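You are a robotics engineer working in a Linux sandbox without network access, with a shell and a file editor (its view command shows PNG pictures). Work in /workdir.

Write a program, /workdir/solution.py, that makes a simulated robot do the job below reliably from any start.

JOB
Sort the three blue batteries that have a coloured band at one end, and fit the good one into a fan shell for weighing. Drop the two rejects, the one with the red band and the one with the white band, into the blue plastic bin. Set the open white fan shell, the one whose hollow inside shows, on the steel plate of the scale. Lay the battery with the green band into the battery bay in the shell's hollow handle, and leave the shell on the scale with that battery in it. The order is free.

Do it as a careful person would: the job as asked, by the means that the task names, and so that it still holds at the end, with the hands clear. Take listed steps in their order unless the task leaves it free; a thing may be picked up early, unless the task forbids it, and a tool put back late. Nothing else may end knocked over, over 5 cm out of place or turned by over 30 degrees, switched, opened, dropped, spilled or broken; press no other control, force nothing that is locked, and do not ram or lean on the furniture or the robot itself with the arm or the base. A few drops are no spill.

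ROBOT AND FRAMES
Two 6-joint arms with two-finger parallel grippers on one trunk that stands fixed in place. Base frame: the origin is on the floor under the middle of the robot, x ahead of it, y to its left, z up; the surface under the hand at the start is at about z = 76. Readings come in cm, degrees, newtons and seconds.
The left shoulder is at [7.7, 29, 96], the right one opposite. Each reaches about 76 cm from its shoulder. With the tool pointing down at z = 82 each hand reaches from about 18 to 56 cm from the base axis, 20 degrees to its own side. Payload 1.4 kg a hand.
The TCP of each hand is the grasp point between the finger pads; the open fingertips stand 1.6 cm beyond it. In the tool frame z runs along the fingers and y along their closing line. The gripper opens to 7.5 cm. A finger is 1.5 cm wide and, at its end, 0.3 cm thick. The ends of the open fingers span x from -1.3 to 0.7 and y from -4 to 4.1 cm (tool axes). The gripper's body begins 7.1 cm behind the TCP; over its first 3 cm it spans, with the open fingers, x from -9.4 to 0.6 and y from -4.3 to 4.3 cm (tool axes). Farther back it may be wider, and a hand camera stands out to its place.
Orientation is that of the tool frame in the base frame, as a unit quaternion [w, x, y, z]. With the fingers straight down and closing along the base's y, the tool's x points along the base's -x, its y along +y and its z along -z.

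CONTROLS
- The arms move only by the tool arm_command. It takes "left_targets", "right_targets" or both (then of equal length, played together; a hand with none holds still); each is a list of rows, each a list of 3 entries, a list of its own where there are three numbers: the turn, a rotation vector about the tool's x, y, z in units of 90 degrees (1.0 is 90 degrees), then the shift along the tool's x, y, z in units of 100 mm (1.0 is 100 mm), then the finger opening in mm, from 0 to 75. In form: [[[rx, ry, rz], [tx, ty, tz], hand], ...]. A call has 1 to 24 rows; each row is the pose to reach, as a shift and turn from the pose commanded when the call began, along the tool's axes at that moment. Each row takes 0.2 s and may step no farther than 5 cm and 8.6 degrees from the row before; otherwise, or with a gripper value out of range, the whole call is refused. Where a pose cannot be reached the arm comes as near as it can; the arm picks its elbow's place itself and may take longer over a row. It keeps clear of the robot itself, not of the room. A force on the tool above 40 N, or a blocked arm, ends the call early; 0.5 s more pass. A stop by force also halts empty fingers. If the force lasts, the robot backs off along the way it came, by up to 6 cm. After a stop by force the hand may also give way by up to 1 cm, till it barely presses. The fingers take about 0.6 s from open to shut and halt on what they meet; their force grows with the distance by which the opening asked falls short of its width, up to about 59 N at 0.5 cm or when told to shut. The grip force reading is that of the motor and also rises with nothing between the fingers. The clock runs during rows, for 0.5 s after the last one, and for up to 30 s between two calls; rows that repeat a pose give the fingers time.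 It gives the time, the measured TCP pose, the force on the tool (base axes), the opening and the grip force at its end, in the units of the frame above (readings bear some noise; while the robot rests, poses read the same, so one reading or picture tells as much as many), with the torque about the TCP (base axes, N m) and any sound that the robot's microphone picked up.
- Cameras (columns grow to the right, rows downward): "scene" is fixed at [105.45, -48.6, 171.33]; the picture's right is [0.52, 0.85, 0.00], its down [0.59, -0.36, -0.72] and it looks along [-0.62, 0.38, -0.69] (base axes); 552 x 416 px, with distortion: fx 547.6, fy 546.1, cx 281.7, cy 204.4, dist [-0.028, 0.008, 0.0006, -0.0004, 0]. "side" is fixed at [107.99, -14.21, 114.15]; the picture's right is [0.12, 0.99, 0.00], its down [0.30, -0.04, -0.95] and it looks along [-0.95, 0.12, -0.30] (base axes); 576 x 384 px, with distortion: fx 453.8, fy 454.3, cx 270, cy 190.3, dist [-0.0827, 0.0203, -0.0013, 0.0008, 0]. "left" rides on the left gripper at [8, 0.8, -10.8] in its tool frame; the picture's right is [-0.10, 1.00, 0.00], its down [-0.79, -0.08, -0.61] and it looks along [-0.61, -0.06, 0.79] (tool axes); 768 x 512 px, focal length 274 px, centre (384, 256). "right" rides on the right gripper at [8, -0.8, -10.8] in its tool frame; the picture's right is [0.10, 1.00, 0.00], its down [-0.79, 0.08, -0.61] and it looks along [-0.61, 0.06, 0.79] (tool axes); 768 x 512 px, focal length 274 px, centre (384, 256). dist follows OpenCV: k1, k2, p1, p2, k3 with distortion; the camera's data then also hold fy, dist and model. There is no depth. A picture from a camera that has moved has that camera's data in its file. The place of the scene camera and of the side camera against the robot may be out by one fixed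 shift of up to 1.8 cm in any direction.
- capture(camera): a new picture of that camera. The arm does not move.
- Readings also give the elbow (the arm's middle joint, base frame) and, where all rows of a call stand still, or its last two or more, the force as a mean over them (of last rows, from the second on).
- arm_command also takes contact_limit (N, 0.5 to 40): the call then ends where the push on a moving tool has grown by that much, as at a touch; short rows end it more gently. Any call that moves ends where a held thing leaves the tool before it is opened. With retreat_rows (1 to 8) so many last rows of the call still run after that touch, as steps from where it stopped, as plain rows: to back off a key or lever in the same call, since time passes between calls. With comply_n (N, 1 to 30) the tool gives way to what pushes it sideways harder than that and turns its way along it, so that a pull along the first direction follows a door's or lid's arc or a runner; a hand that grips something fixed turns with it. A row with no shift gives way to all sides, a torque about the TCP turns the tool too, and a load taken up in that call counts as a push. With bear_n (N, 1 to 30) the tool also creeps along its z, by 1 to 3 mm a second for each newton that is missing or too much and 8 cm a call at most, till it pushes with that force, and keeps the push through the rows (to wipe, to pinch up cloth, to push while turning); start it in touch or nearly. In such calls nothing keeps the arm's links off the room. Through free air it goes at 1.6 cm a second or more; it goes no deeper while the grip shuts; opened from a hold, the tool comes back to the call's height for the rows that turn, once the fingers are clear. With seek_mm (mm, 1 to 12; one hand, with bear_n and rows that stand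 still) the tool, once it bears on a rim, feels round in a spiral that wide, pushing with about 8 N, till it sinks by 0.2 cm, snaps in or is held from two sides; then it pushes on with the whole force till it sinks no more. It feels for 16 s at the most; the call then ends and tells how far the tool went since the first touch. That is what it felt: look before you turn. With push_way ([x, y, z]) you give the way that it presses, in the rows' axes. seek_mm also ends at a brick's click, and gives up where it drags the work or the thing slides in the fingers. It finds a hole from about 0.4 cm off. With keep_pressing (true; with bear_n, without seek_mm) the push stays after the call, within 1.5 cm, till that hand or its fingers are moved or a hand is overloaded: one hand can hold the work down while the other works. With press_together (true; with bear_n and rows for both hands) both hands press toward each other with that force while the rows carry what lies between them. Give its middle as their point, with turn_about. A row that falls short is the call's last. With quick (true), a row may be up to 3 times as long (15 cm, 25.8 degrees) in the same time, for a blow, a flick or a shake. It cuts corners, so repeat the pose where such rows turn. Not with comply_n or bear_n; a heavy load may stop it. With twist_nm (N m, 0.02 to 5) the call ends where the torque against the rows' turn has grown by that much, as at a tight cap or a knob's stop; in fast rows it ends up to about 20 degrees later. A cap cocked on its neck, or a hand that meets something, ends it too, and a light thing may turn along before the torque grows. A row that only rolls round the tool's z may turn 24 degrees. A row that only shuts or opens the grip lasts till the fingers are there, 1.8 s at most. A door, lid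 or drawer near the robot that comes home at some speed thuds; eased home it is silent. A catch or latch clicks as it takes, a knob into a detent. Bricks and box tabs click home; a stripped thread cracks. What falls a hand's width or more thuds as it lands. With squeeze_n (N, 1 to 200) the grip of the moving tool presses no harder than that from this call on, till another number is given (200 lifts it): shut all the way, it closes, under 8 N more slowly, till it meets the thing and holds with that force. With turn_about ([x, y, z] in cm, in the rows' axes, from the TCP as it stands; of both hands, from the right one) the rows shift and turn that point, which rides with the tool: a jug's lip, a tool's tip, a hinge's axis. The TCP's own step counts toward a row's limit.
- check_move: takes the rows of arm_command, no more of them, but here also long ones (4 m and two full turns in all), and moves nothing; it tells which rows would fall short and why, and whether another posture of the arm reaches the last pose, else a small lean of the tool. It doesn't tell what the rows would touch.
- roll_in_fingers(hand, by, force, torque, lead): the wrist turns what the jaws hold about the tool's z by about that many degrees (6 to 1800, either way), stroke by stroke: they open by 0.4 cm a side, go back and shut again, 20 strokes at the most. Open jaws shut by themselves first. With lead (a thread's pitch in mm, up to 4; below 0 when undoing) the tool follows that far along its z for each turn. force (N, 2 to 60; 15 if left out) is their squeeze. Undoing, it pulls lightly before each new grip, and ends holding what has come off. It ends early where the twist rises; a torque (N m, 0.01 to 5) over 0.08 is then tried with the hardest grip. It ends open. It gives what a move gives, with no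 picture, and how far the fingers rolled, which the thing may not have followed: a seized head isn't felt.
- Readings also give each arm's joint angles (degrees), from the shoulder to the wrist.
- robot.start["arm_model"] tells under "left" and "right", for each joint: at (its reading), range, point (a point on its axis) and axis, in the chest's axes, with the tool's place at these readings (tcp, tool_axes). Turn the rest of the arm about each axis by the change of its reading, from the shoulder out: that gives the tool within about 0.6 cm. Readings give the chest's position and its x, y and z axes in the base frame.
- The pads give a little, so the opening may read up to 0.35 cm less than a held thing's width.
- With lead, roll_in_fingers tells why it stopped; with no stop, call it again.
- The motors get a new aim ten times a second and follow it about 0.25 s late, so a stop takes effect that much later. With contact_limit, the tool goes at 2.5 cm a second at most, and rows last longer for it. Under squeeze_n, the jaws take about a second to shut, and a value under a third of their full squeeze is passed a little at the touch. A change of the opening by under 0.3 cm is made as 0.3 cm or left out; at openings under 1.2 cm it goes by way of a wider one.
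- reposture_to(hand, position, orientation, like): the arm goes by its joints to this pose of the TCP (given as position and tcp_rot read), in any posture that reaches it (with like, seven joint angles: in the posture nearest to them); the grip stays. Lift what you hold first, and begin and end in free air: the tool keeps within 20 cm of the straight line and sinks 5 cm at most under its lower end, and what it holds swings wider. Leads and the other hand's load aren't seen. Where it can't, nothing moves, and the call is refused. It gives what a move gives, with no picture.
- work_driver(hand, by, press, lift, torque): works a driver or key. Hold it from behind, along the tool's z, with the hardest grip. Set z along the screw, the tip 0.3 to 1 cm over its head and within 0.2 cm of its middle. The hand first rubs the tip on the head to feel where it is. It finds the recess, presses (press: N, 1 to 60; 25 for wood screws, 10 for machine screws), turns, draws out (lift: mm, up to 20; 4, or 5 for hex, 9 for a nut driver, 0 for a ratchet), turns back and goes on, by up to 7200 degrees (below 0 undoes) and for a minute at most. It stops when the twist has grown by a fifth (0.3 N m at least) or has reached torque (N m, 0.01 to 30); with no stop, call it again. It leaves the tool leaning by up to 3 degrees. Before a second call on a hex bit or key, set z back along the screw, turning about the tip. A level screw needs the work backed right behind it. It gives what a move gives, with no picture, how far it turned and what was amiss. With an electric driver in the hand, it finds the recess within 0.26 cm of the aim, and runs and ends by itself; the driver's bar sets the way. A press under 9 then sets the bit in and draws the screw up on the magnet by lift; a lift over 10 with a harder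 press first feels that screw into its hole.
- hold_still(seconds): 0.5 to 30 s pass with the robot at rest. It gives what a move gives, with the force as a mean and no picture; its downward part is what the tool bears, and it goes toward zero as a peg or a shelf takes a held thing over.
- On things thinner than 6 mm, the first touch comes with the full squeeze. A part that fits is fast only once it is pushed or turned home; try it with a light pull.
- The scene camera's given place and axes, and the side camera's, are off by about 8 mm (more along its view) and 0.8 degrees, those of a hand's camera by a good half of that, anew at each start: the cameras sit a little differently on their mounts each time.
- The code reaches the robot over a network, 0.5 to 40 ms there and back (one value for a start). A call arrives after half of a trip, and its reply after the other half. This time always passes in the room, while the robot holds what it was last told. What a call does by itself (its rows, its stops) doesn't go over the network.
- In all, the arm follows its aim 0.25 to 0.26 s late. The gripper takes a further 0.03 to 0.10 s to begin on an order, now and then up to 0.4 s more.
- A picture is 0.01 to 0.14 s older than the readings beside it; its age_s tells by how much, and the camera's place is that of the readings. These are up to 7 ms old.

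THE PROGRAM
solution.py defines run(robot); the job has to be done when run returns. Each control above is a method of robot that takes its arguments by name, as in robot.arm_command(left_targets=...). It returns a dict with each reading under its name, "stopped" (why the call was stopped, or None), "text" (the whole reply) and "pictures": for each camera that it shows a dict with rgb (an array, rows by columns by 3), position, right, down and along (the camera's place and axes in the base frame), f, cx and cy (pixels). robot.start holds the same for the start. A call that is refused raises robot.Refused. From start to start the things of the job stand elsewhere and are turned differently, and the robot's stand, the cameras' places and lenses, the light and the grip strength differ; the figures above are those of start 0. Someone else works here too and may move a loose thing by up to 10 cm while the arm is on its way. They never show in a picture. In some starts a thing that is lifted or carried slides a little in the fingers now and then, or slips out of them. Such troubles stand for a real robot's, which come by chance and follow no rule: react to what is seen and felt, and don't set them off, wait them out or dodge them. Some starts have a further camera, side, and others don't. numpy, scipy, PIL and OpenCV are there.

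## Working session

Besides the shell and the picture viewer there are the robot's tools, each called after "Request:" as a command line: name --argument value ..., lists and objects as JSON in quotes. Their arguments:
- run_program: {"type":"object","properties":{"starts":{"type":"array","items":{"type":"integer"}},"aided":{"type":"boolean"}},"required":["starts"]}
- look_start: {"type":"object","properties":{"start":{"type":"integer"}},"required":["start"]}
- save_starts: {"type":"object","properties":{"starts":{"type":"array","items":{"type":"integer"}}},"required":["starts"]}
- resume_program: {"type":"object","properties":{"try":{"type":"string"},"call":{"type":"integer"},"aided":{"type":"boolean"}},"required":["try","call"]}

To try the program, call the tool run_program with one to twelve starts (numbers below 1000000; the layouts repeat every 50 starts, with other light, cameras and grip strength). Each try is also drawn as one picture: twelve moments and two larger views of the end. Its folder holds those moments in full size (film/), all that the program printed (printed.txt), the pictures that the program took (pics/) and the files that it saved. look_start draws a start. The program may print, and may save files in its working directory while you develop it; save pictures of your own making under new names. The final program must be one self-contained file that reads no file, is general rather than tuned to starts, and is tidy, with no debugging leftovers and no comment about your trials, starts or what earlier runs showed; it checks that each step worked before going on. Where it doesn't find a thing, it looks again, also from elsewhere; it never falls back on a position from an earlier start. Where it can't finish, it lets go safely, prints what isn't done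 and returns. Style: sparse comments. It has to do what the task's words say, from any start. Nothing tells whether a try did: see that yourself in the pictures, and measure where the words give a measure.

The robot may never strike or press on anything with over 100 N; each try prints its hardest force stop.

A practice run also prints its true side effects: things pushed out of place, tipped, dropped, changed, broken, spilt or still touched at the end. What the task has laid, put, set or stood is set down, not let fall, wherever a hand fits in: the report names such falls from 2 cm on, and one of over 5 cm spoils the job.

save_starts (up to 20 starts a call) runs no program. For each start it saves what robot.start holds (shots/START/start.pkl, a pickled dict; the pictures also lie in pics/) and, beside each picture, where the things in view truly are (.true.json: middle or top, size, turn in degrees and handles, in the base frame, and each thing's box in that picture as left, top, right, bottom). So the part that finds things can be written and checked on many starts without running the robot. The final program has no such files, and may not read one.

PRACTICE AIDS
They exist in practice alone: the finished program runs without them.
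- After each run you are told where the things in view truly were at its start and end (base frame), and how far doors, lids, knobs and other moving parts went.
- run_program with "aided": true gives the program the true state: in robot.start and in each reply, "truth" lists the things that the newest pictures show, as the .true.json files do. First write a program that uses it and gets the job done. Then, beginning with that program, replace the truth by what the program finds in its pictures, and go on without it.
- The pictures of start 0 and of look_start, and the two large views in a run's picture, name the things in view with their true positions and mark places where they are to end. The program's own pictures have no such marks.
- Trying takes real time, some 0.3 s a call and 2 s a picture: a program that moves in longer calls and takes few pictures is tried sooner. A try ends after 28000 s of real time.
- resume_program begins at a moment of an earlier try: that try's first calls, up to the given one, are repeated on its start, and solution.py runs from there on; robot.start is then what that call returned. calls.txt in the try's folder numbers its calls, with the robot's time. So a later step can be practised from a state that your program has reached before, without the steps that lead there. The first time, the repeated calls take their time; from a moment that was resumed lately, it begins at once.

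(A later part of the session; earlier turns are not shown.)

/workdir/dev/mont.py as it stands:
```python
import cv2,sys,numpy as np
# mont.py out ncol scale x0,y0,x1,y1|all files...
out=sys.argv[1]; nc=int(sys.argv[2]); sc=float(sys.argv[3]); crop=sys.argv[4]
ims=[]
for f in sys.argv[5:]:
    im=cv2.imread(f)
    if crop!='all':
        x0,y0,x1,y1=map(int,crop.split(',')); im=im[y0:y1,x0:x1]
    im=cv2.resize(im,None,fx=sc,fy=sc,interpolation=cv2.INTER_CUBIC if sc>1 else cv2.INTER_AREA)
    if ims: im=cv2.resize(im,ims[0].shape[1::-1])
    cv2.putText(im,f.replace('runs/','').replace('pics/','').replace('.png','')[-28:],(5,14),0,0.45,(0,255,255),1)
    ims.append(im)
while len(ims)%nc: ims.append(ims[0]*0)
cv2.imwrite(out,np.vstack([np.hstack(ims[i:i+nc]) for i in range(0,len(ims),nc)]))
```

View /tmp/m233.png

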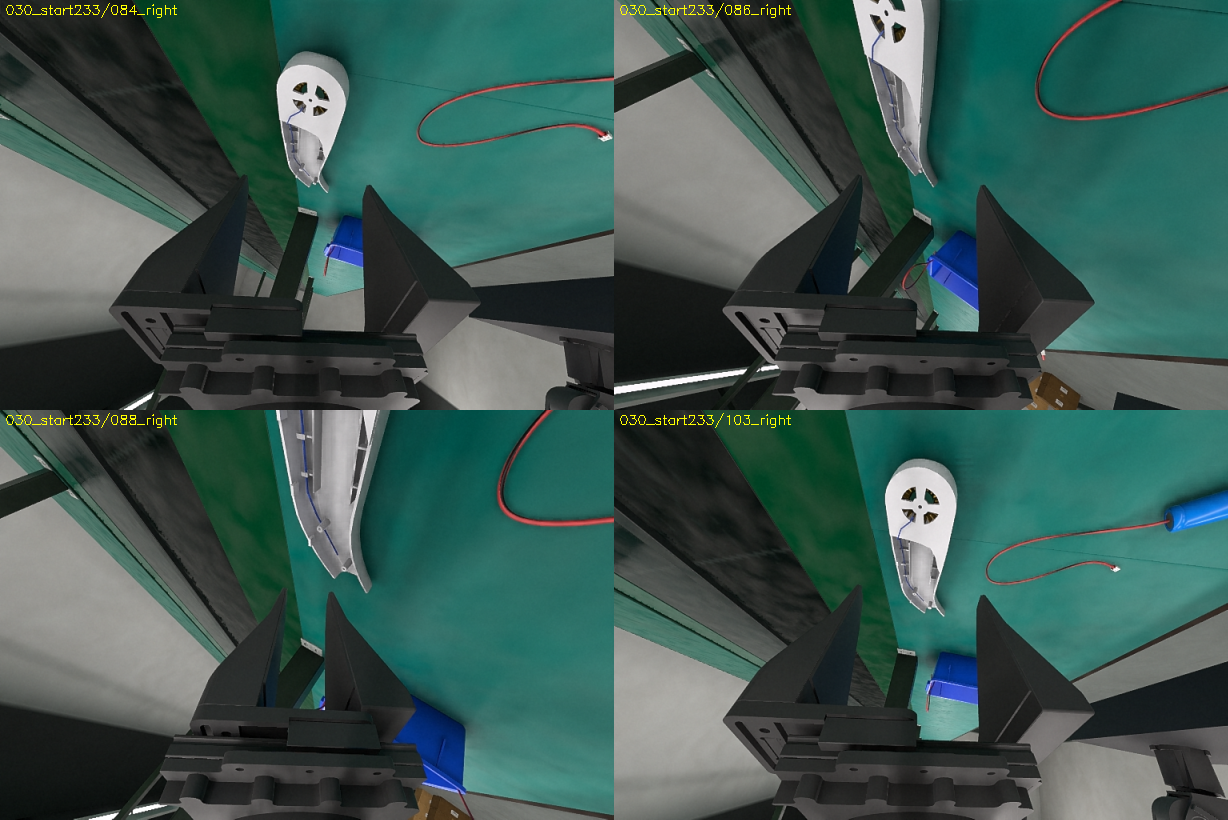

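Request:
run_program --starts '[40,41,42,43,44,45,46,47,48,49]' --aided false

```text
start 40: the program ran to its end; ended at 185 s after 129 calls; force stops 0; side effects: none; picture: runs/031_start40/film.png
truly, at the start (base frame, cm): red-ringed battery middle [35.6, 12.1, 76.9], turned -118.0 degrees; parts bin middle [45.4, 27.8, 79.3], turned -158.0 degrees; white-ringed battery middle [26.8, 7.2, 76.9], turned 113.0 degrees; fan shell middle [55.8, -5.7, 77.3], turned 43.0 degrees; bench scale pan top [42.8, -27.0, 77.8], turned -90.0 degrees; green-ringed battery middle [37.7, -6.1, 76.9], turned -70.0 degrees; battery bay top [54.9, -5.8, 76.2], turned 43.0 degrees; battery lead middle [30.5, 0.8, 76.2]; battery lead middle [21.3, 17.6, 72.0]; battery lead middle [42.7, -16.4, 76.2]; white-ringed battery plug middle [19.0, 14.4, 70.7], turned -64.0 degrees; bench scale middle [41.0, -27.0, 76.9], turned -90.0 degrees; bench scale tare button middle [32.4, -32.5, 77.9], slid to -0.0 (shut 0.0, open 0.2); fan wheel middle [60.5, -0.5, 77.2], turned to -0.0 degrees (shut 0.0, open 360.0)
truly, at the end (base frame, cm): red-ringed battery middle [43.2, 28.4, 77.3], turned -69.0 degrees; parts bin middle [45.4, 27.8, 79.3], turned -158.0 degrees; white-ringed battery middle [45.9, 28.2, 77.3], turned 114.0 degrees; fan shell middle [43.2, -27.1, 79.1], turned -80.0 degrees; bench scale pan top [42.8, -27.0, 77.8], turned -90.0 degrees; green-ringed battery middle [43.4, -26.3, 78.9], turned 101.0 degrees; battery bay top [43.6, -26.3, 78.0], turned -80.0 degrees; battery lead middle [40.8, 34.3, 83.3]; bench scale tare button middle [32.4, -32.5, 77.9], slid to -0.0 (shut 0.0, open 0.2); fan wheel middle [45.0, -33.8, 79.0], turned to -0.2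 degrees (shut 0.0, open 360.0); bench scale middle [41.0, -27.0, 76.9], turned -90.0 degrees; coiled-lead battery middle [41.1, -54.0, 77.3], turned 0.0 degrees; coiled-lead battery middle [39.6, -56.1, 77.3], turned 180.0 degrees; coiled-lead battery middle [38.7, -58.1, 77.3], turned 0.0 degrees; small carton middle [38.5, -60.5, 79.8], turned -88.0 degrees; battery lead middle [45.6, 20.8, 81.4]
truly, parts that move: bench scale tare button slides from 0 (shut) to 2 (open) mm: -0 at the start, -0 to -0 on the way, -0 at the end; fan wheel turns from 0 (shut) to 360 (open) degrees: -0 at the start, -0.2 to -0 on the way, -0.2 at the end

start 41: the program ran to its end; ended at 213 s after 152 calls; force stops 0; side effects: none; picture: runs/031_start41/film.png
truly, at the start (base frame, cm): red-ringed battery middle [26.0, 25.9, 76.9], turned -23.0 degrees; parts bin middle [43.8, 29.0, 79.3], turned -106.0 degrees; white-ringed battery middle [24.3, 19.0, 76.9], turned -145.0 degrees; fan shell middle [44.9, 6.9, 77.4], turned -119.0 degrees; bench scale pan top [32.8, -17.0, 77.8], turned -90.0 degrees; green-ringed battery middle [33.0, 6.9, 76.9], turned -54.0 degrees; battery bay top [45.7, 7.2, 76.2], turned -119.0 degrees; battery lead middle [37.7, 21.8, 76.2]; battery lead middle [38.5, -2.3, 76.2]; bench scale middle [31.0, -17.0, 76.9], turned -90.0 degrees; fan wheel middle [42.0, 0.5, 77.2], turned to 0.0 degrees (shut 0.0, open 360.0); white-ringed battery plug middle [17.5, 9.9, 76.3], turned 55.0 degrees; bench scale tare button middle [22.4, -22.5, 77.9], slid to -0.0 (shut 0.0, open 0.2); battery lead middle [14.6, 10.6, 76.0]
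truly, at the end (base frame, cm): red-ringed battery middle [42.3, 27.6, 77.3], turned -25.0 degrees; parts bin middle [44.0, 29.3, 79.3], turned -108.0 degrees; white-ringed battery middle [44.3, 29.9, 77.3], turned 152.0 degrees; fan shell middle [32.8, -17.0, 79.1], turned -80.0 degrees; bench scale pan top [32.8, -17.0, 77.8], turned -90.0 degrees; green-ringed battery middle [32.9, -15.8, 79.0], turned 101.0 degrees; battery bay top [33.2, -16.2, 78.0], turned -80.0 degrees; battery lead middle [38.1, 36.7, 82.4]; coiled-lead battery middle [31.1, -44.0, 77.3], turned 0.0 degrees; coiled-lead battery middle [29.6, -46.1, 77.3], turned 180.0 degrees; coiled-lead battery middle [28.7, -48.1, 77.3], turned 0.0 degrees; small carton middle [28.5, -50.5, 79.8], turned -88.0 degrees; coiled-lead battery middle [30.8, -50.2, 77.3], turned 180.0 degrees; coiled-lead battery middle [29.9, -52.2, 77.3], turned 0.0 degrees; coiled-lead battery middle [28.4, -54.3, 77.3], turned 180.0 degrees; fan wheel middle [34.5, -23.7, 79.0], turned to -0.0 degrees (shut 0.0, open 360.0)
truly, parts that move: fan wheel turns from 0 (shut) to 360 (open) degrees: 0 at the start, 0 to 0.1 on the way, -0 at the end; bench scale tare button slides from 0 (shut) to 2 (open) mm: -0 at the start, -0 to -0 on the way, -0 at the end
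setback: the left arm stopped: stopped in row 2 (left hand): the arm was blocked (hand on something outside); the commanded pose is now the measured one
setback: the left arm stopped: stopped in row 2 (left hand): the arm was blocked (hand on something outside); the commanded pose is now the measured one

start 42: the program ran to its end; ended at 232 s after 132 calls; force stops 0; side effects: none; picture: runs/031_start42/film.png
truly, at the start (base frame, cm): red-ringed battery middle [33.7, 8.7, 76.9], turned 172.0 degrees; parts bin middle [48.1, 20.4, 79.4], turned 163.0 degrees; white-ringed battery middle [31.7, -9.2, 76.9], turned 59.0 degrees; fan shell middle [51.6, -1.0, 77.3], turned -58.0 degrees; bench scale pan top [37.8, -27.0, 77.8], turned -90.0 degrees; green-ringed battery middle [33.1, 1.6, 76.9], turned 107.0 degrees; battery bay top [51.7, -0.1, 76.2], turned -58.0 degrees; battery lead middle [30.0, 12.1, 77.3]; green-ringed battery plug middle [26.2, 6.1, 76.7], turned -135.0 degrees; red-ringed battery plug middle [24.8, 7.2, 76.2], turned 15.0 degrees; battery lead middle [21.4, 9.7, 76.1]; bench scale middle [36.0, -27.0, 76.9], turned -90.0 degrees; battery lead middle [37.2, 2.4, 76.2]; bench scale tare button middle [27.4, -32.5, 77.9], slid to -0.0 (shut 0.0, open 0.2); fan wheel middle [55.7, -6.6, 77.2], turned to -0.0 degrees (shut 0.0, open 360.0)
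truly, at the end (base frame, cm): red-ringed battery middle [45.8, 20.6, 77.4], turned 99.0 degrees; parts bin middle [48.1, 20.4, 79.4], turned 163.0 degrees; white-ringed battery middle [49.2, 18.7, 77.4], turned -75.0 degrees; fan shell middle [38.4, -27.2, 79.1], turned -80.0 degrees; bench scale pan top [37.8, -27.0, 77.8], turned -90.0 degrees; green-ringed battery middle [38.9, -26.3, 78.9], turned 99.0 degrees; battery bay top [38.8, -26.4, 78.0], turned -80.0 degrees; bench scale tare button middle [27.4, -32.5, 77.9], slid to -0.0 (shut 0.0, open 0.2); fan wheel middle [40.1, -34.0, 79.0], turned to 0.0 degrees (shut 0.0, open 360.0); battery lead middle [44.0, 30.2, 81.9]; coiled-lead battery middle [36.1, -54.0, 77.3], turned 0.0 degrees; bench scale middle [36.0, -27.0, 76.9], turned -90.0 degrees; coiled-lead battery middle [34.6, -56.1, 77.3], turned 180.0 degrees; coiled-lead battery middle [33.7, -58.1, 77.3], turned 0.0 degrees; small carton middle [33.5, -60.5, 79.8], turned -88.0 degrees; coiled-lead battery middle [35.8, -60.2, 77.3], turned 180.0 degrees
truly, parts that move: bench scale tare button slides from 0 (shut) to 2 (open) mm: -0 at the start, -0 to -0 on the way, -0 at the end; fan wheel turns from 0 (shut) to 360 (open) degrees: -0 at the start, -0 to -0 on the way, 0 at the end
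setback: a lead lies across the red-banded battery
setback: a lead lies across the red-banded battery

start 43: the program ran to its end; ended at 178 s after 135 calls; force stops 0; side effects: none; picture: runs/031_start43/film.png
truly, at the start (base frame, cm): red-ringed battery middle [48.7, 11.0, 76.9], turned -124.0 degrees; parts bin middle [47.6, 30.8, 79.3], turned 31.0 degrees; white-ringed battery middle [31.8, 4.8, 76.9], turned -141.0 degrees; fan shell middle [58.5, 2.7, 77.3], turned 80.0 degrees; bench scale pan top [42.8, -17.0, 77.8], turned -90.0 degrees; green-ringed battery middle [39.2, -1.6, 76.9], turned -118.0 degrees; battery bay top [57.8, 2.1, 76.2], turned 80.0 degrees; battery lead middle [36.4, -11.7, 79.7]; white-ringed battery plug middle [25.7, -4.8, 76.5], turned 60.0 degrees; battery lead middle [22.8, -4.3, 75.7]; bench scale tare button middle [32.4, -22.5, 77.9], slid to -0.0 (shut 0.0, open 0.2); bench scale middle [41.0, -17.0, 76.9], turned -90.0 degrees; battery lead middle [43.8, 0.1, 77.3]; fan wheel middle [59.2, 9.6, 77.2], turned to 0.0 degrees (shut 0.0, open 360.0)
truly, at the end (base frame, cm): red-ringed battery middle [51.2, 30.6, 77.3], turned 103.0 degrees; parts bin middle [47.7, 30.8, 79.3], turned 30.0 degrees; white-ringed battery middle [48.1, 31.0, 77.3], turned -65.0 degrees; fan shell middle [43.1, -17.0, 79.1], turned -81.0 degrees; bench scale pan top [42.8, -17.0, 77.8], turned -90.0 degrees; green-ringed battery middle [43.5, -15.9, 78.9], turned 104.0 degrees; battery bay top [43.6, -16.2, 78.0], turned -81.0 degrees; coiled-lead battery middle [39.7, -46.0, 77.3], turned 180.0 degrees; coiled-lead battery middle [38.8, -48.1, 77.3], turned 0.0 degrees; small carton middle [38.5, -50.5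, 79.8], turned -88.0 degrees; coiled-lead battery middle [41.1, -44.0, 77.3], turned 0.0 degrees; battery lead middle [49.5, 39.6, 82.6]; coiled-lead battery middle [40.8, -50.2, 77.3], turned 180.0 degrees; coiled-lead battery middle [40.0, -52.2, 77.3], turned 0.0 degrees; coiled-lead battery middle [38.5, -54.2, 77.3], turned 180.0 degrees; bench scale tare button middle [32.4, -22.5, 77.9], slid to -0.0 (shut 0.0, open 0.2)
truly, parts that move: bench scale tare button slides from 0 (shut) to 2 (open) mm: -0 at the start, -0 to -0 on the way, -0 at the end; fan wheel turns from 0 (shut) to 360 (open) degrees: 0 at the start, 0 to 2.2 on the way, 2.2 at the end

start 44: the program ran to its end; ended at 164 s after 127 calls; force stops 0; side effects: none; picture: runs/031_start44/film.png
truly, at the start (base frame, cm): red-ringed battery middle [30.9, 21.3, 76.9], turned -2.0 degrees; parts bin middle [47.1, 16.9, 79.3], turned -179.0 degrees; white-ringed battery middle [21.5, -2.1, 76.9], turned 76.0 degrees; fan shell middle [49.5, -3.1, 77.3], turned -16.0 degrees; bench scale pan top [37.8, -22.0, 77.8], turned -90.0 degrees; green-ringed battery middle [30.9, 8.2, 76.9], turned 16.0 degrees; battery bay top [49.0, -2.3, 76.2], turned -16.0 degrees; battery lead middle [39.9, 10.9, 79.7]; battery lead middle [23.5, 10.6, 76.2]; battery lead middle [39.5, 17.9, 76.2]; white-ringed battery plug middle [20.8, 9.2, 76.2], turned -85.0 degrees; bench scale middle [36.0, -22.0, 76.9], turned -90.0 degrees; bench scale tare button middle [27.4, -27.5, 77.9], slid to -0.0 (shut 0.0, open 0.2); fan wheel middle [56.3, -4.4, 77.2], turned to 0.0 degrees (shut 0.0, open 360.0)
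truly, at the end (base frame, cm): red-ringed battery middle [47.6, 17.7, 77.3], turned -80.0 degrees; parts bin middle [47.1, 16.9, 79.3], turned -179.0 degrees; white-ringed battery middle [45.5, 15.7, 77.3], turned 93.0 degrees; fan shell middle [38.1, -22.1, 79.1], turned -81.0 degrees; bench scale pan top [37.8, -22.0, 77.8], turned -90.0 degrees; green-ringed battery middle [38.3, -21.1, 78.9], turned 98.0 degrees; battery bay top [38.5, -21.3, 78.0], turned -81.0 degrees; bench scale tare button middle [27.4, -27.5, 77.9], slid to -0.0 (shut 0.0, open 0.2); coiled-lead battery middle [36.1, -49.0, 77.3], turned 0.0 degrees; fan wheel middle [39.7, -28.8, 79.0], turned to 0.0 degrees (shut 0.0, open 360.0); coiled-lead battery middle [34.7, -51.0, 77.3], turned 180.0 degrees; coiled-lead battery middle [33.8, -53.1, 77.3], turned 0.0 degrees; small carton middle [33.5, -55.5, 79.8], turned -88.0 degrees; battery lead middle [44.0, 24.4, 82.8]; coiled-lead battery middle [35.8, -55.2, 77.3], turned 180.0 degrees; coiled-lead battery middle [35.0, -57.2, 77.3], turned 0.0 degrees
truly, parts that move: bench scale tare button slides from 0 (shut) to 2 (open) mm: -0 at the start, -0 to -0 on the way, -0 at the end; fan wheel turns from 0 (shut) to 360 (open) degrees: 0 at the start, 0 to 0 on the way, 0 at the end

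start 45: the program ran to its end; ended at 169 s after 120 calls; force stops 0; side effects: none; picture: runs/031_start45/film.png
truly, at the start (base frame, cm): red-ringed battery middle [45.2, 14.6, 76.9], turned 148.0 degrees; parts bin middle [47.7, 27.0, 79.3], turned 179.0 degrees; white-ringed battery middle [33.4, 13.5, 76.9], turned 36.0 degrees; fan shell middle [59.9, -0.7, 77.3], turned -115.0 degrees; bench scale pan top [47.8, -22.0, 77.8], turned -90.0 degrees; green-ringed battery middle [38.1, -7.9, 76.9], turned -175.0 degrees; battery bay top [60.7, -0.3, 76.2], turned -115.0 degrees; battery lead middle [27.0, -10.2, 75.4]; battery lead middle [34.3, 20.5, 76.2]; battery lead middle [41.4, 19.3, 78.0]; bench scale tare button middle [37.4, -27.5, 77.9], slid to -0.0 (shut 0.0, open 0.2); bench scale middle [46.0, -22.0, 76.9], turned -90.0 degrees; fan wheel middle [57.4, -7.2, 77.2], turned to 0.0 degrees (shut 0.0, open 360.0)
truly, at the end (base frame, cm): red-ringed battery middle [48.1, 28.5, 77.3], turned 100.0 degrees; parts bin middle [47.7, 27.0, 79.3], turned 179.0 degrees; white-ringed battery middle [45.3, 27.0, 77.3], turned -72.0 degrees; fan shell middle [48.1, -21.8, 79.1], turned -90.0 degrees; bench scale pan top [47.8, -22.0, 77.8], turned -90.0 degrees; green-ringed battery middle [48.4, -21.1, 78.9], turned 91.0 degrees; battery bay top [48.7, -21.1, 78.0], turned -90.0 degrees; battery lead middle [41.1, 33.9, 81.3]; bench scale tare button middle [37.4, -27.5, 77.9], slid to -0.0 (shut 0.0, open 0.2); coiled-lead battery middle [44.6, -51.1, 77.3], turned 180.0 degrees; coiled-lead battery middle [46.1, -49.0, 77.3], turned 0.0 degrees; coiled-lead battery middle [43.7, -53.1, 77.3], turned 0.0 degrees; small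 carton middle [43.5, -55.5, 79.8], turned -88.0 degrees; fan wheel middle [48.7, -28.7, 79.0], turned to -0.2 degrees (shut 0.0, open 360.0); coiled-lead battery middle [45.8, -55.2, 77.3], turned 180.0 degrees; battery lead middle [47.9, 20.3, 82.0]
truly, parts that move: bench scale tare button slides from 0 (shut) to 2 (open) mm: -0 at the start, -0 to -0 on the way, -0 at the end; fan wheel turns from 0 (shut) to 360 (open) degrees: 0 at the start, -0.2 to 0 on the way, -0.2 at the end

start 46: the program ran to its end; ended at 165 s after 126 calls; force stops 0; side effects: none; picture: runs/031_start46/film.png
truly, at the start (base frame, cm): red-ringed battery middle [36.9, 5.5, 76.9], turned -128.0 degrees; parts bin middle [46.1, 29.4, 79.3], turned 156.0 degrees; white-ringed battery middle [33.9, -6.4, 76.9], turned 163.0 degrees; fan shell middle [63.5, -8.7, 77.3], turned -97.0 degrees; bench scale pan top [47.8, -22.0, 77.8], turned -90.0 degrees; green-ringed battery middle [44.8, -6.4, 76.9], turned 48.0 degrees; battery bay top [64.1, -8.1, 76.2], turned -97.0 degrees; battery lead middle [28.6, -1.4, 76.2]; bench scale tare button middle [37.4, -27.5, 77.9], slid to -0.0 (shut 0.0, open 0.2); bench scale middle [46.0, -22.0, 76.9], turned -90.0 degrees; battery lead middle [23.0, -2.8, 71.6]; battery lead middle [51.4, 2.9, 76.2]; fan wheel middle [63.2, -15.7, 77.2], turned to 0.0 degrees (shut 0.0, open 360.0); coiled-lead battery middle [46.1, -49.0, 77.3], turned 0.0 degrees; coiled-lead battery middle [44.6, -51.1, 77.3], turned 180.0 degrees
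truly, at the end (base frame, cm): red-ringed battery middle [46.0, 31.0, 77.3], turned 30.0 degrees; parts bin middle [46.1, 29.4, 79.3], turned 156.0 degrees; white-ringed battery middle [46.4, 27.2, 77.3], turned 55.0 degrees; fan shell middle [48.3, -22.2, 79.1], turned -80.0 degrees; bench scale pan top [47.8, -22.0, 77.8], turned -90.0 degrees; green-ringed battery middle [48.5, -21.4, 78.9], turned 100.0 degrees; battery bay top [48.7, -21.5, 78.0], turned -80.0 degrees; bench scale tare button middle [37.4, -27.5, 77.9], slid to -0.0 (shut 0.0, open 0.2); battery lead middle [49.7, 36.1, 82.1]; coiled-lead battery middle [44.6, -51.1, 77.3], turned 180.0 degrees; coiled-lead battery middle [46.1, -49.0, 77.3], turned 0.0 degrees; coiled-lead battery middle [43.7, -53.1, 77.3], turned 0.0 degrees; small carton middle [43.5, -55.5, 79.8], turned -88.0 degrees; fan wheel middle [50.0, -29.0, 79.0], turned to -0.0 degrees (shut 0.0, open 360.0); coiled-lead battery middle [45.8, -55.2, 77.3], turned 180.0 degrees; battery lead middle [54.7, 34.6, 81.0]
truly, parts that move: bench scale tare button slides from 0 (shut) to 2 (open) mm: -0 at the start, -0 to -0 on the way, -0 at the end; fan wheel turns from 0 (shut) to 360 (open) degrees: 0 at the start, 0 to 0 on the way, -0 at the end

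start 47: the program ran to its end; ended at 213 s after 140 calls; force stops 0; side effects: none; picture: runs/031_start47/film.png
truly, at the start (base frame, cm): red-ringed battery middle [24.6, 2.8, 76.9], turned -26.0 degrees; parts bin middle [46.9, 24.3, 79.3], turned 4.0 degrees; white-ringed battery middle [32.8, 13.6, 76.9], turned -94.0 degrees; fan shell middle [53.5, -7.3, 77.3], turned 80.0 degrees; bench scale pan top [37.8, -27.0, 77.8], turned -90.0 degrees; green-ringed battery middle [43.7, -10.8, 76.9], turned 82.0 degrees; battery bay top [52.8, -7.9, 76.2], turned 80.0 degrees; battery lead middle [33.1, 0.7, 76.3]; battery lead middle [36.0, -1.9, 76.2]; bench scale middle [36.0, -27.0, 76.9], turned -90.0 degrees; battery lead middle [44.1, 0.6, 76.2]; bench scale tare button middle [27.4, -32.5, 77.9], slid to -0.0 (shut 0.0, open 0.2); fan wheel middle [54.2, -0.4, 77.2], turned to 0.0 degrees (shut 0.0, open 360.0)
truly, at the end (base frame, cm): red-ringed battery middle [48.2, 22.0, 77.3], turned -124.0 degrees; parts bin middle [46.9, 24.3, 79.3], turned 3.0 degrees; white-ringed battery middle [45.5, 22.0, 78.4], turned -43.0 degrees; fan shell middle [38.2, -27.1, 79.1], turned -80.0 degrees; bench scale pan top [37.8, -27.0, 77.8], turned -90.0 degrees; green-ringed battery middle [38.3, -26.3, 79.0], turned 100.0 degrees; battery bay top [38.6, -26.3, 78.0], turned -80.0 degrees; bench scale tare button middle [27.4, -32.5, 77.9], slid to -0.0 (shut 0.0, open 0.2); fan wheel middle [39.9, -33.9, 79.0], turned to -0.5 degrees (shut 0.0, open 360.0); bench scale middle [36.0, -27.0, 76.9], turned -90.0 degrees; coiled-lead battery middle [36.1, -54.0, 77.3], turned 0.0 degrees; coiled-lead battery middle [34.7, -56.0, 77.3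], turned 180.0 degrees; coiled-lead battery middle [33.8, -58.1, 77.3], turned 0.0 degrees; small carton middle [33.5, -60.5, 79.8], turned -88.0 degrees; coiled-lead battery middle [35.8, -60.2, 77.3], turned 180.0 degrees; battery lead middle [42.1, 16.1, 83.3]
truly, parts that move: bench scale tare button slides from 0 (shut) to 2 (open) mm: -0 at the start, -0 to -0 on the way, -0 at the end; fan wheel turns from 0 (shut) to 360 (open) degrees: 0 at the start, -0.5 to 0 on the way, -0.5 at the end
setback: the right arm stopped: stopped in row 3 (right hand): the held thing left the tool; the commanded pose is now the measured one

start 48: the program ran to its end; ended at 186 s after 118 calls; force stops 0; side effects: none; picture: runs/031_start48/film.png
truly, at the start (base frame, cm): red-ringed battery middle [32.9, 16.1, 76.9], turned 16.0 degrees; parts bin middle [38.4, 28.0, 79.3], turned -5.0 degrees; white-ringed battery middle [29.1, -1.7, 76.9], turned 23.0 degrees; fan shell middle [49.5, 1.3, 77.3], turned -59.0 degrees; bench scale pan top [37.8, -22.0, 77.8], turned -90.0 degrees; green-ringed battery middle [39.4, 7.3, 76.9], turned 99.0 degrees; battery bay top [49.6, 2.2, 76.2], turned -59.0 degrees; battery lead middle [37.7, 11.5, 78.4]; battery lead middle [35.3, 7.4, 76.8]; bench scale middle [36.0, -22.0, 76.9], turned -90.0 degrees; bench scale tare button middle [27.4, -27.5, 77.9], slid to -0.0 (shut 0.0, open 0.2); battery lead middle [41.4, 10.0, 76.7]; fan wheel middle [53.5, -4.4, 77.2], turned to -0.0 degrees (shut 0.0, open 360.0)
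truly, at the end (base frame, cm): red-ringed battery middle [39.0, 25.4, 77.3], turned -69.0 degrees; parts bin middle [38.4, 28.0, 79.3], turned -5.0 degrees; white-ringed battery middle [41.0, 27.2, 78.0], turned -90.0 degrees; fan shell middle [38.0, -22.0, 79.1], turned -80.0 degrees; bench scale pan top [37.8, -22.0, 77.8], turned -90.0 degrees; green-ringed battery middle [38.3, -19.9, 78.9], turned 100.0 degrees; battery bay top [38.4, -21.2, 78.0], turned -80.0 degrees; bench scale tare button middle [27.4, -27.5, 77.9], slid to -0.0 (shut 0.0, open 0.2); coiled-lead battery middle [36.1, -49.0, 77.3], turned 0.0 degrees; fan wheel middle [39.8, -28.7, 79.0], turned to -0.1 degrees (shut 0.0, open 360.0); coiled-lead battery middle [34.6, -51.1, 77.3], turned 180.0 degrees; coiled-lead battery middle [33.7, -53.1, 77.3], turned 0.0 degrees; small carton middle [33.5, -55.5, 79.8], turned -88.0 degrees; coiled-lead battery middle [35.8, -55.2, 77.3], turned 180.0 degrees; bench scale middle [36.0, -22.0, 76.9], turned -90.0 degrees; coiled-lead battery middle [34.9, -57.2, 77.3], turned 0.0 degrees
truly, parts that move: bench scale tare button slides from 0 (shut) to 2 (open) mm: -0 at the start, -0 to -0 on the way, -0 at the end; fan wheel turns from 0 (shut) to 360 (open) degrees: -0 at the start, -0.1 to -0 on the way, -0.1 at the end
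setback: the green-banded battery does not lie in the bay

start 49: the program ran to its end; ended at 229 s after 116 calls; force stops 0; side effects: none; picture: runs/031_start49/film.png
truly, at the start (base frame, cm): red-ringed battery middle [44.3, 6.9, 76.9], turned 106.0 degrees; parts bin middle [52.0, 31.0, 79.3], turned -4.0 degrees; white-ringed battery middle [32.5, -0.6, 76.9], turned -16.0 degrees; fan shell middle [52.8, 4.9, 77.3], turned -101.0 degrees; bench scale pan top [42.8, -27.0, 77.8], turned -90.0 degrees; green-ringed battery middle [40.0, -5.3, 76.9], turned 124.0 degrees; battery bay top [53.5, 5.5, 76.2], turned -101.0 degrees; bench scale middle [41.0, -27.0, 76.9], turned -90.0 degrees; bench scale tare button middle [32.4, -32.5, 77.9], slid to -0.0 (shut 0.0, open 0.2); battery lead middle [30.4, 1.1, 76.3]; battery lead middle [44.8, -3.3, 77.0]; fan wheel middle [52.0, -2.0, 77.2], turned to 0.0 degrees (shut 0.0, open 360.0); battery lead middle [40.1, 18.5, 76.2]
truly, at the end (base frame, cm): red-ringed battery middle [52.0, 29.3, 77.3], turned 77.0 degrees; parts bin middle [51.2, 31.4, 79.3], turned -1.0 degrees; white-ringed battery middle [49.9, 33.2, 77.3], turned -92.0 degrees; fan shell middle [43.3, -27.0, 79.1], turned -90.0 degrees; bench scale pan top [42.8, -27.0, 77.8], turned -90.0 degrees; green-ringed battery middle [43.7, -26.8, 78.9], turned 93.0 degrees; battery bay top [43.8, -26.3, 78.0], turned -90.0 degrees; bench scale tare button middle [32.4, -32.5, 77.9], slid to -0.0 (shut 0.0, open 0.2); fan wheel middle [43.8, -33.9, 79.0], turned to -0.1 degrees (shut 0.0, open 360.0); bench scale middle [41.0, -27.0, 76.9], turned -90.0 degrees; coiled-lead battery middle [41.1, -54.0, 77.3], turned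 0.0 degrees; battery lead middle [52.4, 37.8, 81.8]; coiled-lead battery middle [39.6, -56.1, 77.3], turned 180.0 degrees; coiled-lead battery middle [38.7, -58.1, 77.3], turned 0.0 degrees; small carton middle [38.5, -60.5, 79.8], turned -88.0 degrees; coiled-lead battery middle [40.8, -60.2, 77.3], turned 180.0 degrees
truly, parts that move: bench scale tare button slides from 0 (shut) to 2 (open) mm: -0 at the start, -0 to -0 on the way, -0 at the end; fan wheel turns from 0 (shut) to 360 (open) degrees: 0 at the start, -0.1 to 0 on the way, -0.1 at the end
```

```bash
cd /workdir; md5sum solution.py; cut -c1-200 runs/031_start41/calls.txt | sed -n 1,75p | awk '{printf "%s | ", $0} END {print ""}'; ls runs/031_start41/pics/*.png | xargs -n1 basename | tr '\n' ' '; echo; ls runs/031_start48/pics/*.png | xargs -n1 basename | tr '\n' ' '; echo; ls runs/031_start47/pics/*.png | xargs -n1 basename | tr '\n' ' '
```

```text
86843b9bbd8dbb0000d641a55b8d694f  solution.py
1 10.5 s arm_command | 2 12.8 s arm_command | 3 12.8 s capture | 4 17.9 s arm_command | 5 17.9 s capture | 6 19.1 s arm_command | 7 20.0 s arm_command | 8 20.0 s capture | 9 21.0 s arm_command | 10 22.4 s arm_command | 11 23.9 s hold_still | 12 25.2 s arm_command | 13 26.9 s arm_command | 14 28.2 s arm_command | 15 34.2 s arm_command | 16 34.2 s capture | 17 39.5 s arm_command | 18 39.5 s capture | 19 40.6 s arm_command | 20 41.6 s arm_command | 21 41.6 s capture | 22 42.5 s arm_command | 23 44.0 s arm_command | 24 45.5 s hold_still | 25 46.8 s arm_command | 26 48.5 s arm_command | 27 49.8 s arm_command | 28 55.6 s arm_command | 29 55.6 s capture | 30 61.6 s arm_command | 31 61.6 s capture | 32 62.8 s arm_command | 33 63.7 s arm_command | 34 63.7 s capture | 35 64.7 s arm_command | 36 65.6 s arm_command |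 37 65.7 s capture | 38 67.8 s arm_command | 39 68.9 s arm_command | 40 69.8 s arm_command | 41 69.8 s capture | 42 72.8 s arm_command | 43 72.8 s capture | 44 73.7 s arm_command | 45 74.7 s arm_command | 46 75.6 s arm_command | 47 76.5 s arm_command | 48 77.4 s arm_command | 49 78.3 s arm_command | 50 79.2 s arm_command | 51 80.1 s arm_command | 52 81.5 s arm_command | 53 83.4 s arm_command | 54 84.7 s arm_command | 55 86.0 s arm_command | 56 86.0 s capture | 57 95.2 s arm_command | 58 95.2 s capture | 59 103.3 s arm_command | 60 103.3 s capture | 61 104.5 s arm_command | 62 105.4 s arm_command | 63 105.4 s capture | 64 107.5 s arm_command | 65 108.6 s arm_command | 66 109.5 s arm_command | 67 109.5 s capture | 68 114.9 s arm_command | 69 114.9 s capture | 70 115.9 s arm_command | 71 116.8 s arm_command | 72 117.7 s arm_command | 73 118.6 s arm_command | 74 119.5 s arm_command | 75 120.4 s arm_command | 
000_left.png 000_right.png 000_scene.png 000_side.png 004_left.png 007_left.png 010_left.png 020_left.png 023_left.png 026_left.png 036_left.png 039_left.png 042_left.png 045_left.png 050_left.png 052_left.png 068_left.png 071_left.png 074_left.png 077_left.png 082_left.png 084_left.png 099_left.png 103_right.png 106_right.png 109_right.png 113_right.png 116_right.png 127_right.png 131_right.png 133_right.png 136_right.png 139_right.png 144_right.png 145_scene.png 147_scene.png 149_scene.png 151_scene.png 153_scene.png 156_right.png 159_right.png 163_right.png 166_right.png 170_right.png 174_scene.png 175_side.png 176_left.png 177_right.png 
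000_left.png 000_right.png 000_scene.png 000_side.png 004_left.png 007_left.png 009_left.png 011_left.png 016_left.png 020_left.png 035_left.png 039_left.png 042_left.png 045_left.png 050_left.png 054_left.png 069_left.png 073_right.png 076_right.png 079_right.png 084_right.png 086_right.png 099_right.png 103_right.png 105_right.png 108_right.png 113_right.png 115_right.png 118_right.png 122_right.png 125_right.png 129_right.png 134_right.png 137_scene.png 138_side.png 139_left.png 140_right.png 
000_left.png 000_right.png 000_scene.png 000_side.png 004_left.png 007_left.png 010_left.png 013_left.png 018_left.png 021_left.png 036_left.png 039_left.png 042_left.png 045_left.png 048_left.png 053_left.png 056_left.png 071_left.png 076_right.png 079_right.png 082_right.png 092_scene.png 093_side.png 094_left.png 095_right.png 098_right.png 100_right.png 103_right.png 108_right.png 111_right.png 125_right.png 128_right.png 131_right.png 134_right.png 137_right.png 141_right.png 144_right.png 147_right.png 150_right.png 153_right.png 157_right.png 160_scene.png 161_side.png 162_left.png 163_right.png 
```

View /workdir/runs/031_start41/film.png

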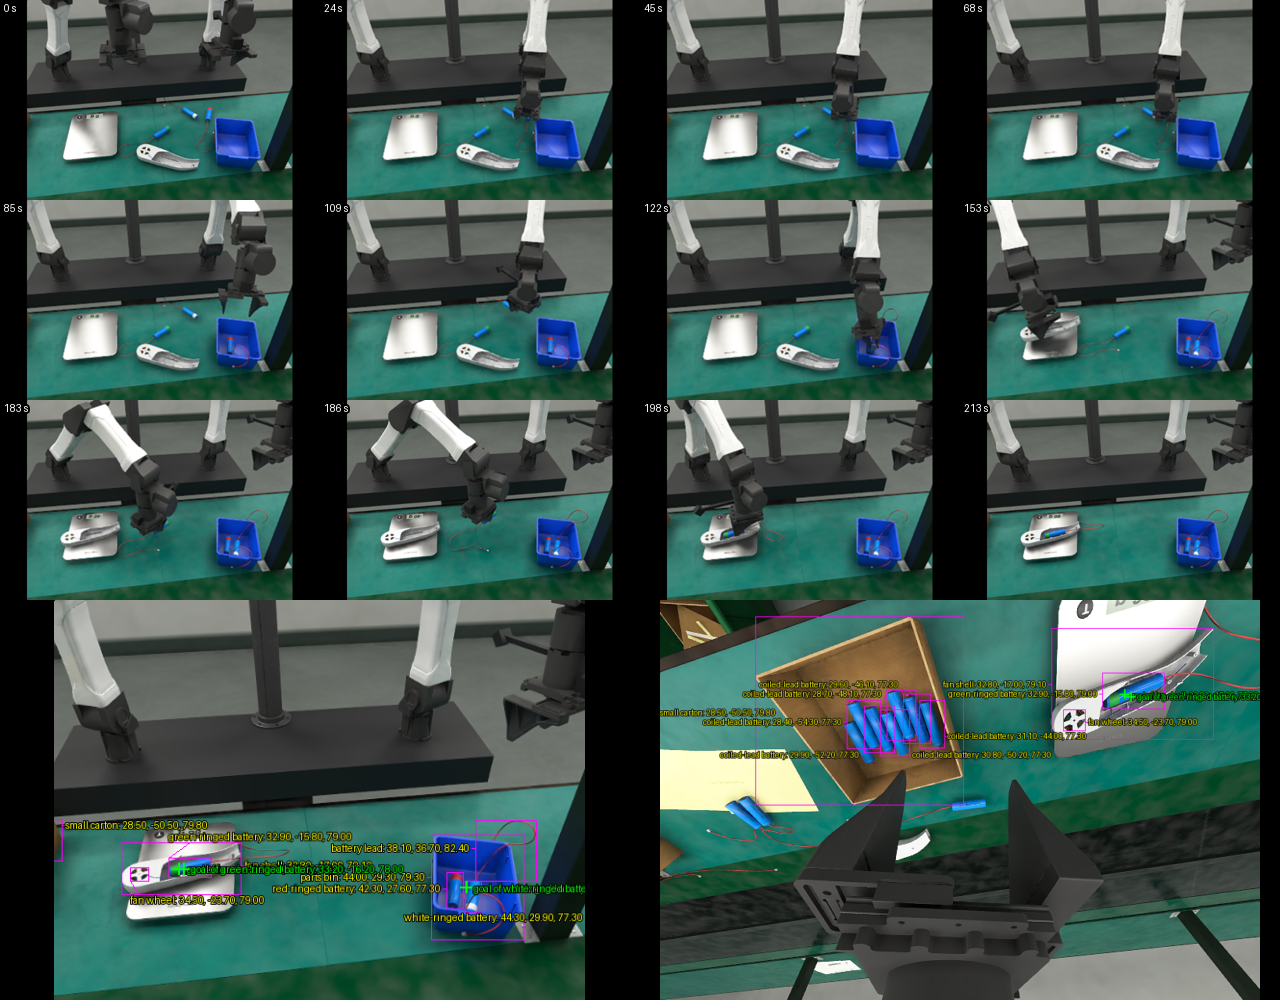

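View /workdir/runs/031_start48/film.png

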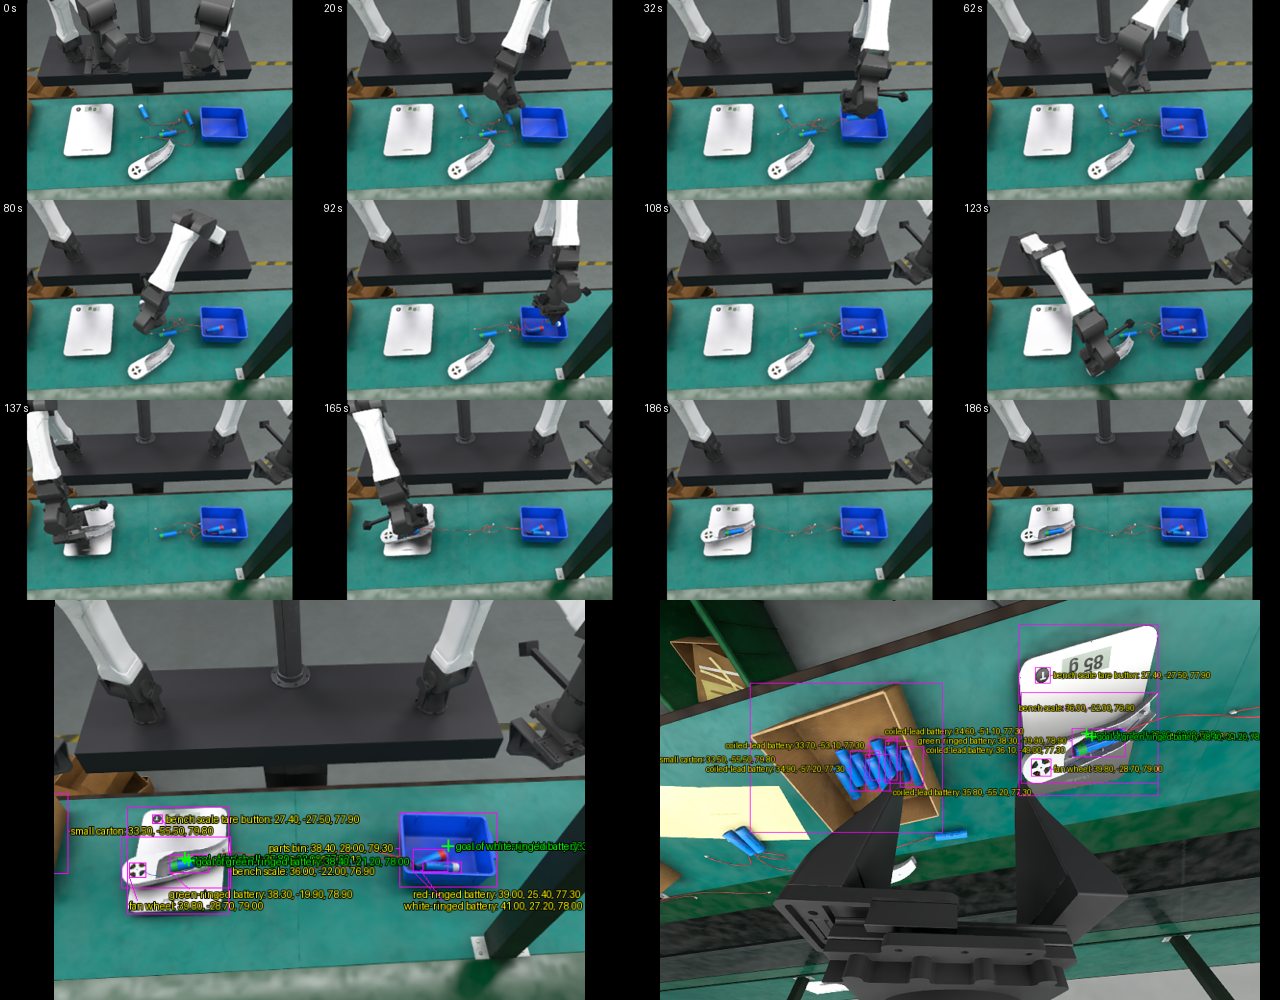

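View /workdir/runs/031_start47/film.png

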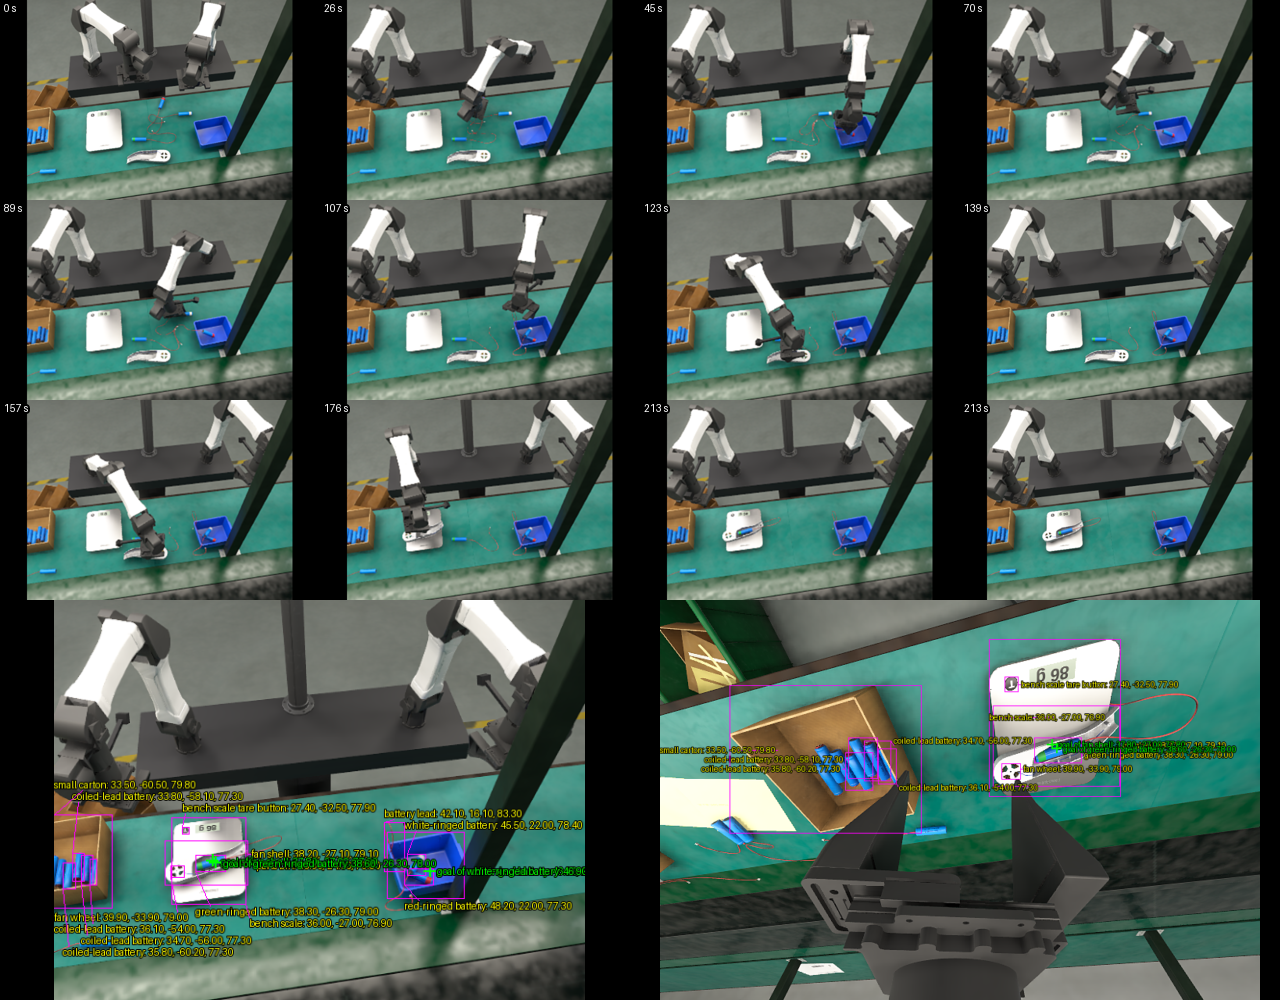

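```bash
cd /workdir; P=runs/031_start41/pics; python3 dev/mont.py /tmp/m41.png 3 0.62 all $P/007_left.png $P/010_left.png $P/023_left.png $P/026_left.png $P/042_left.png $P/045_left.png; python3 dev/mont.py /tmp/m41b.png 3 2.2 300,100,520,290 runs/031_start41/film/0[1-3]*.png;  P=runs/031_start48/pics; python3 dev/mont.py /tmp/m48.png 2 0.9 all $P/125_right.png $P/129_right.png $P/134_right.png $P/137_scene.png; python3 -c "
import cv2; print(cv2.imread('runs/031_start41/film/'+sorted(__import__('os').listdir('runs/031_start41/film'))[1]).shape)"
```

```text
(400, 640, 3)
```

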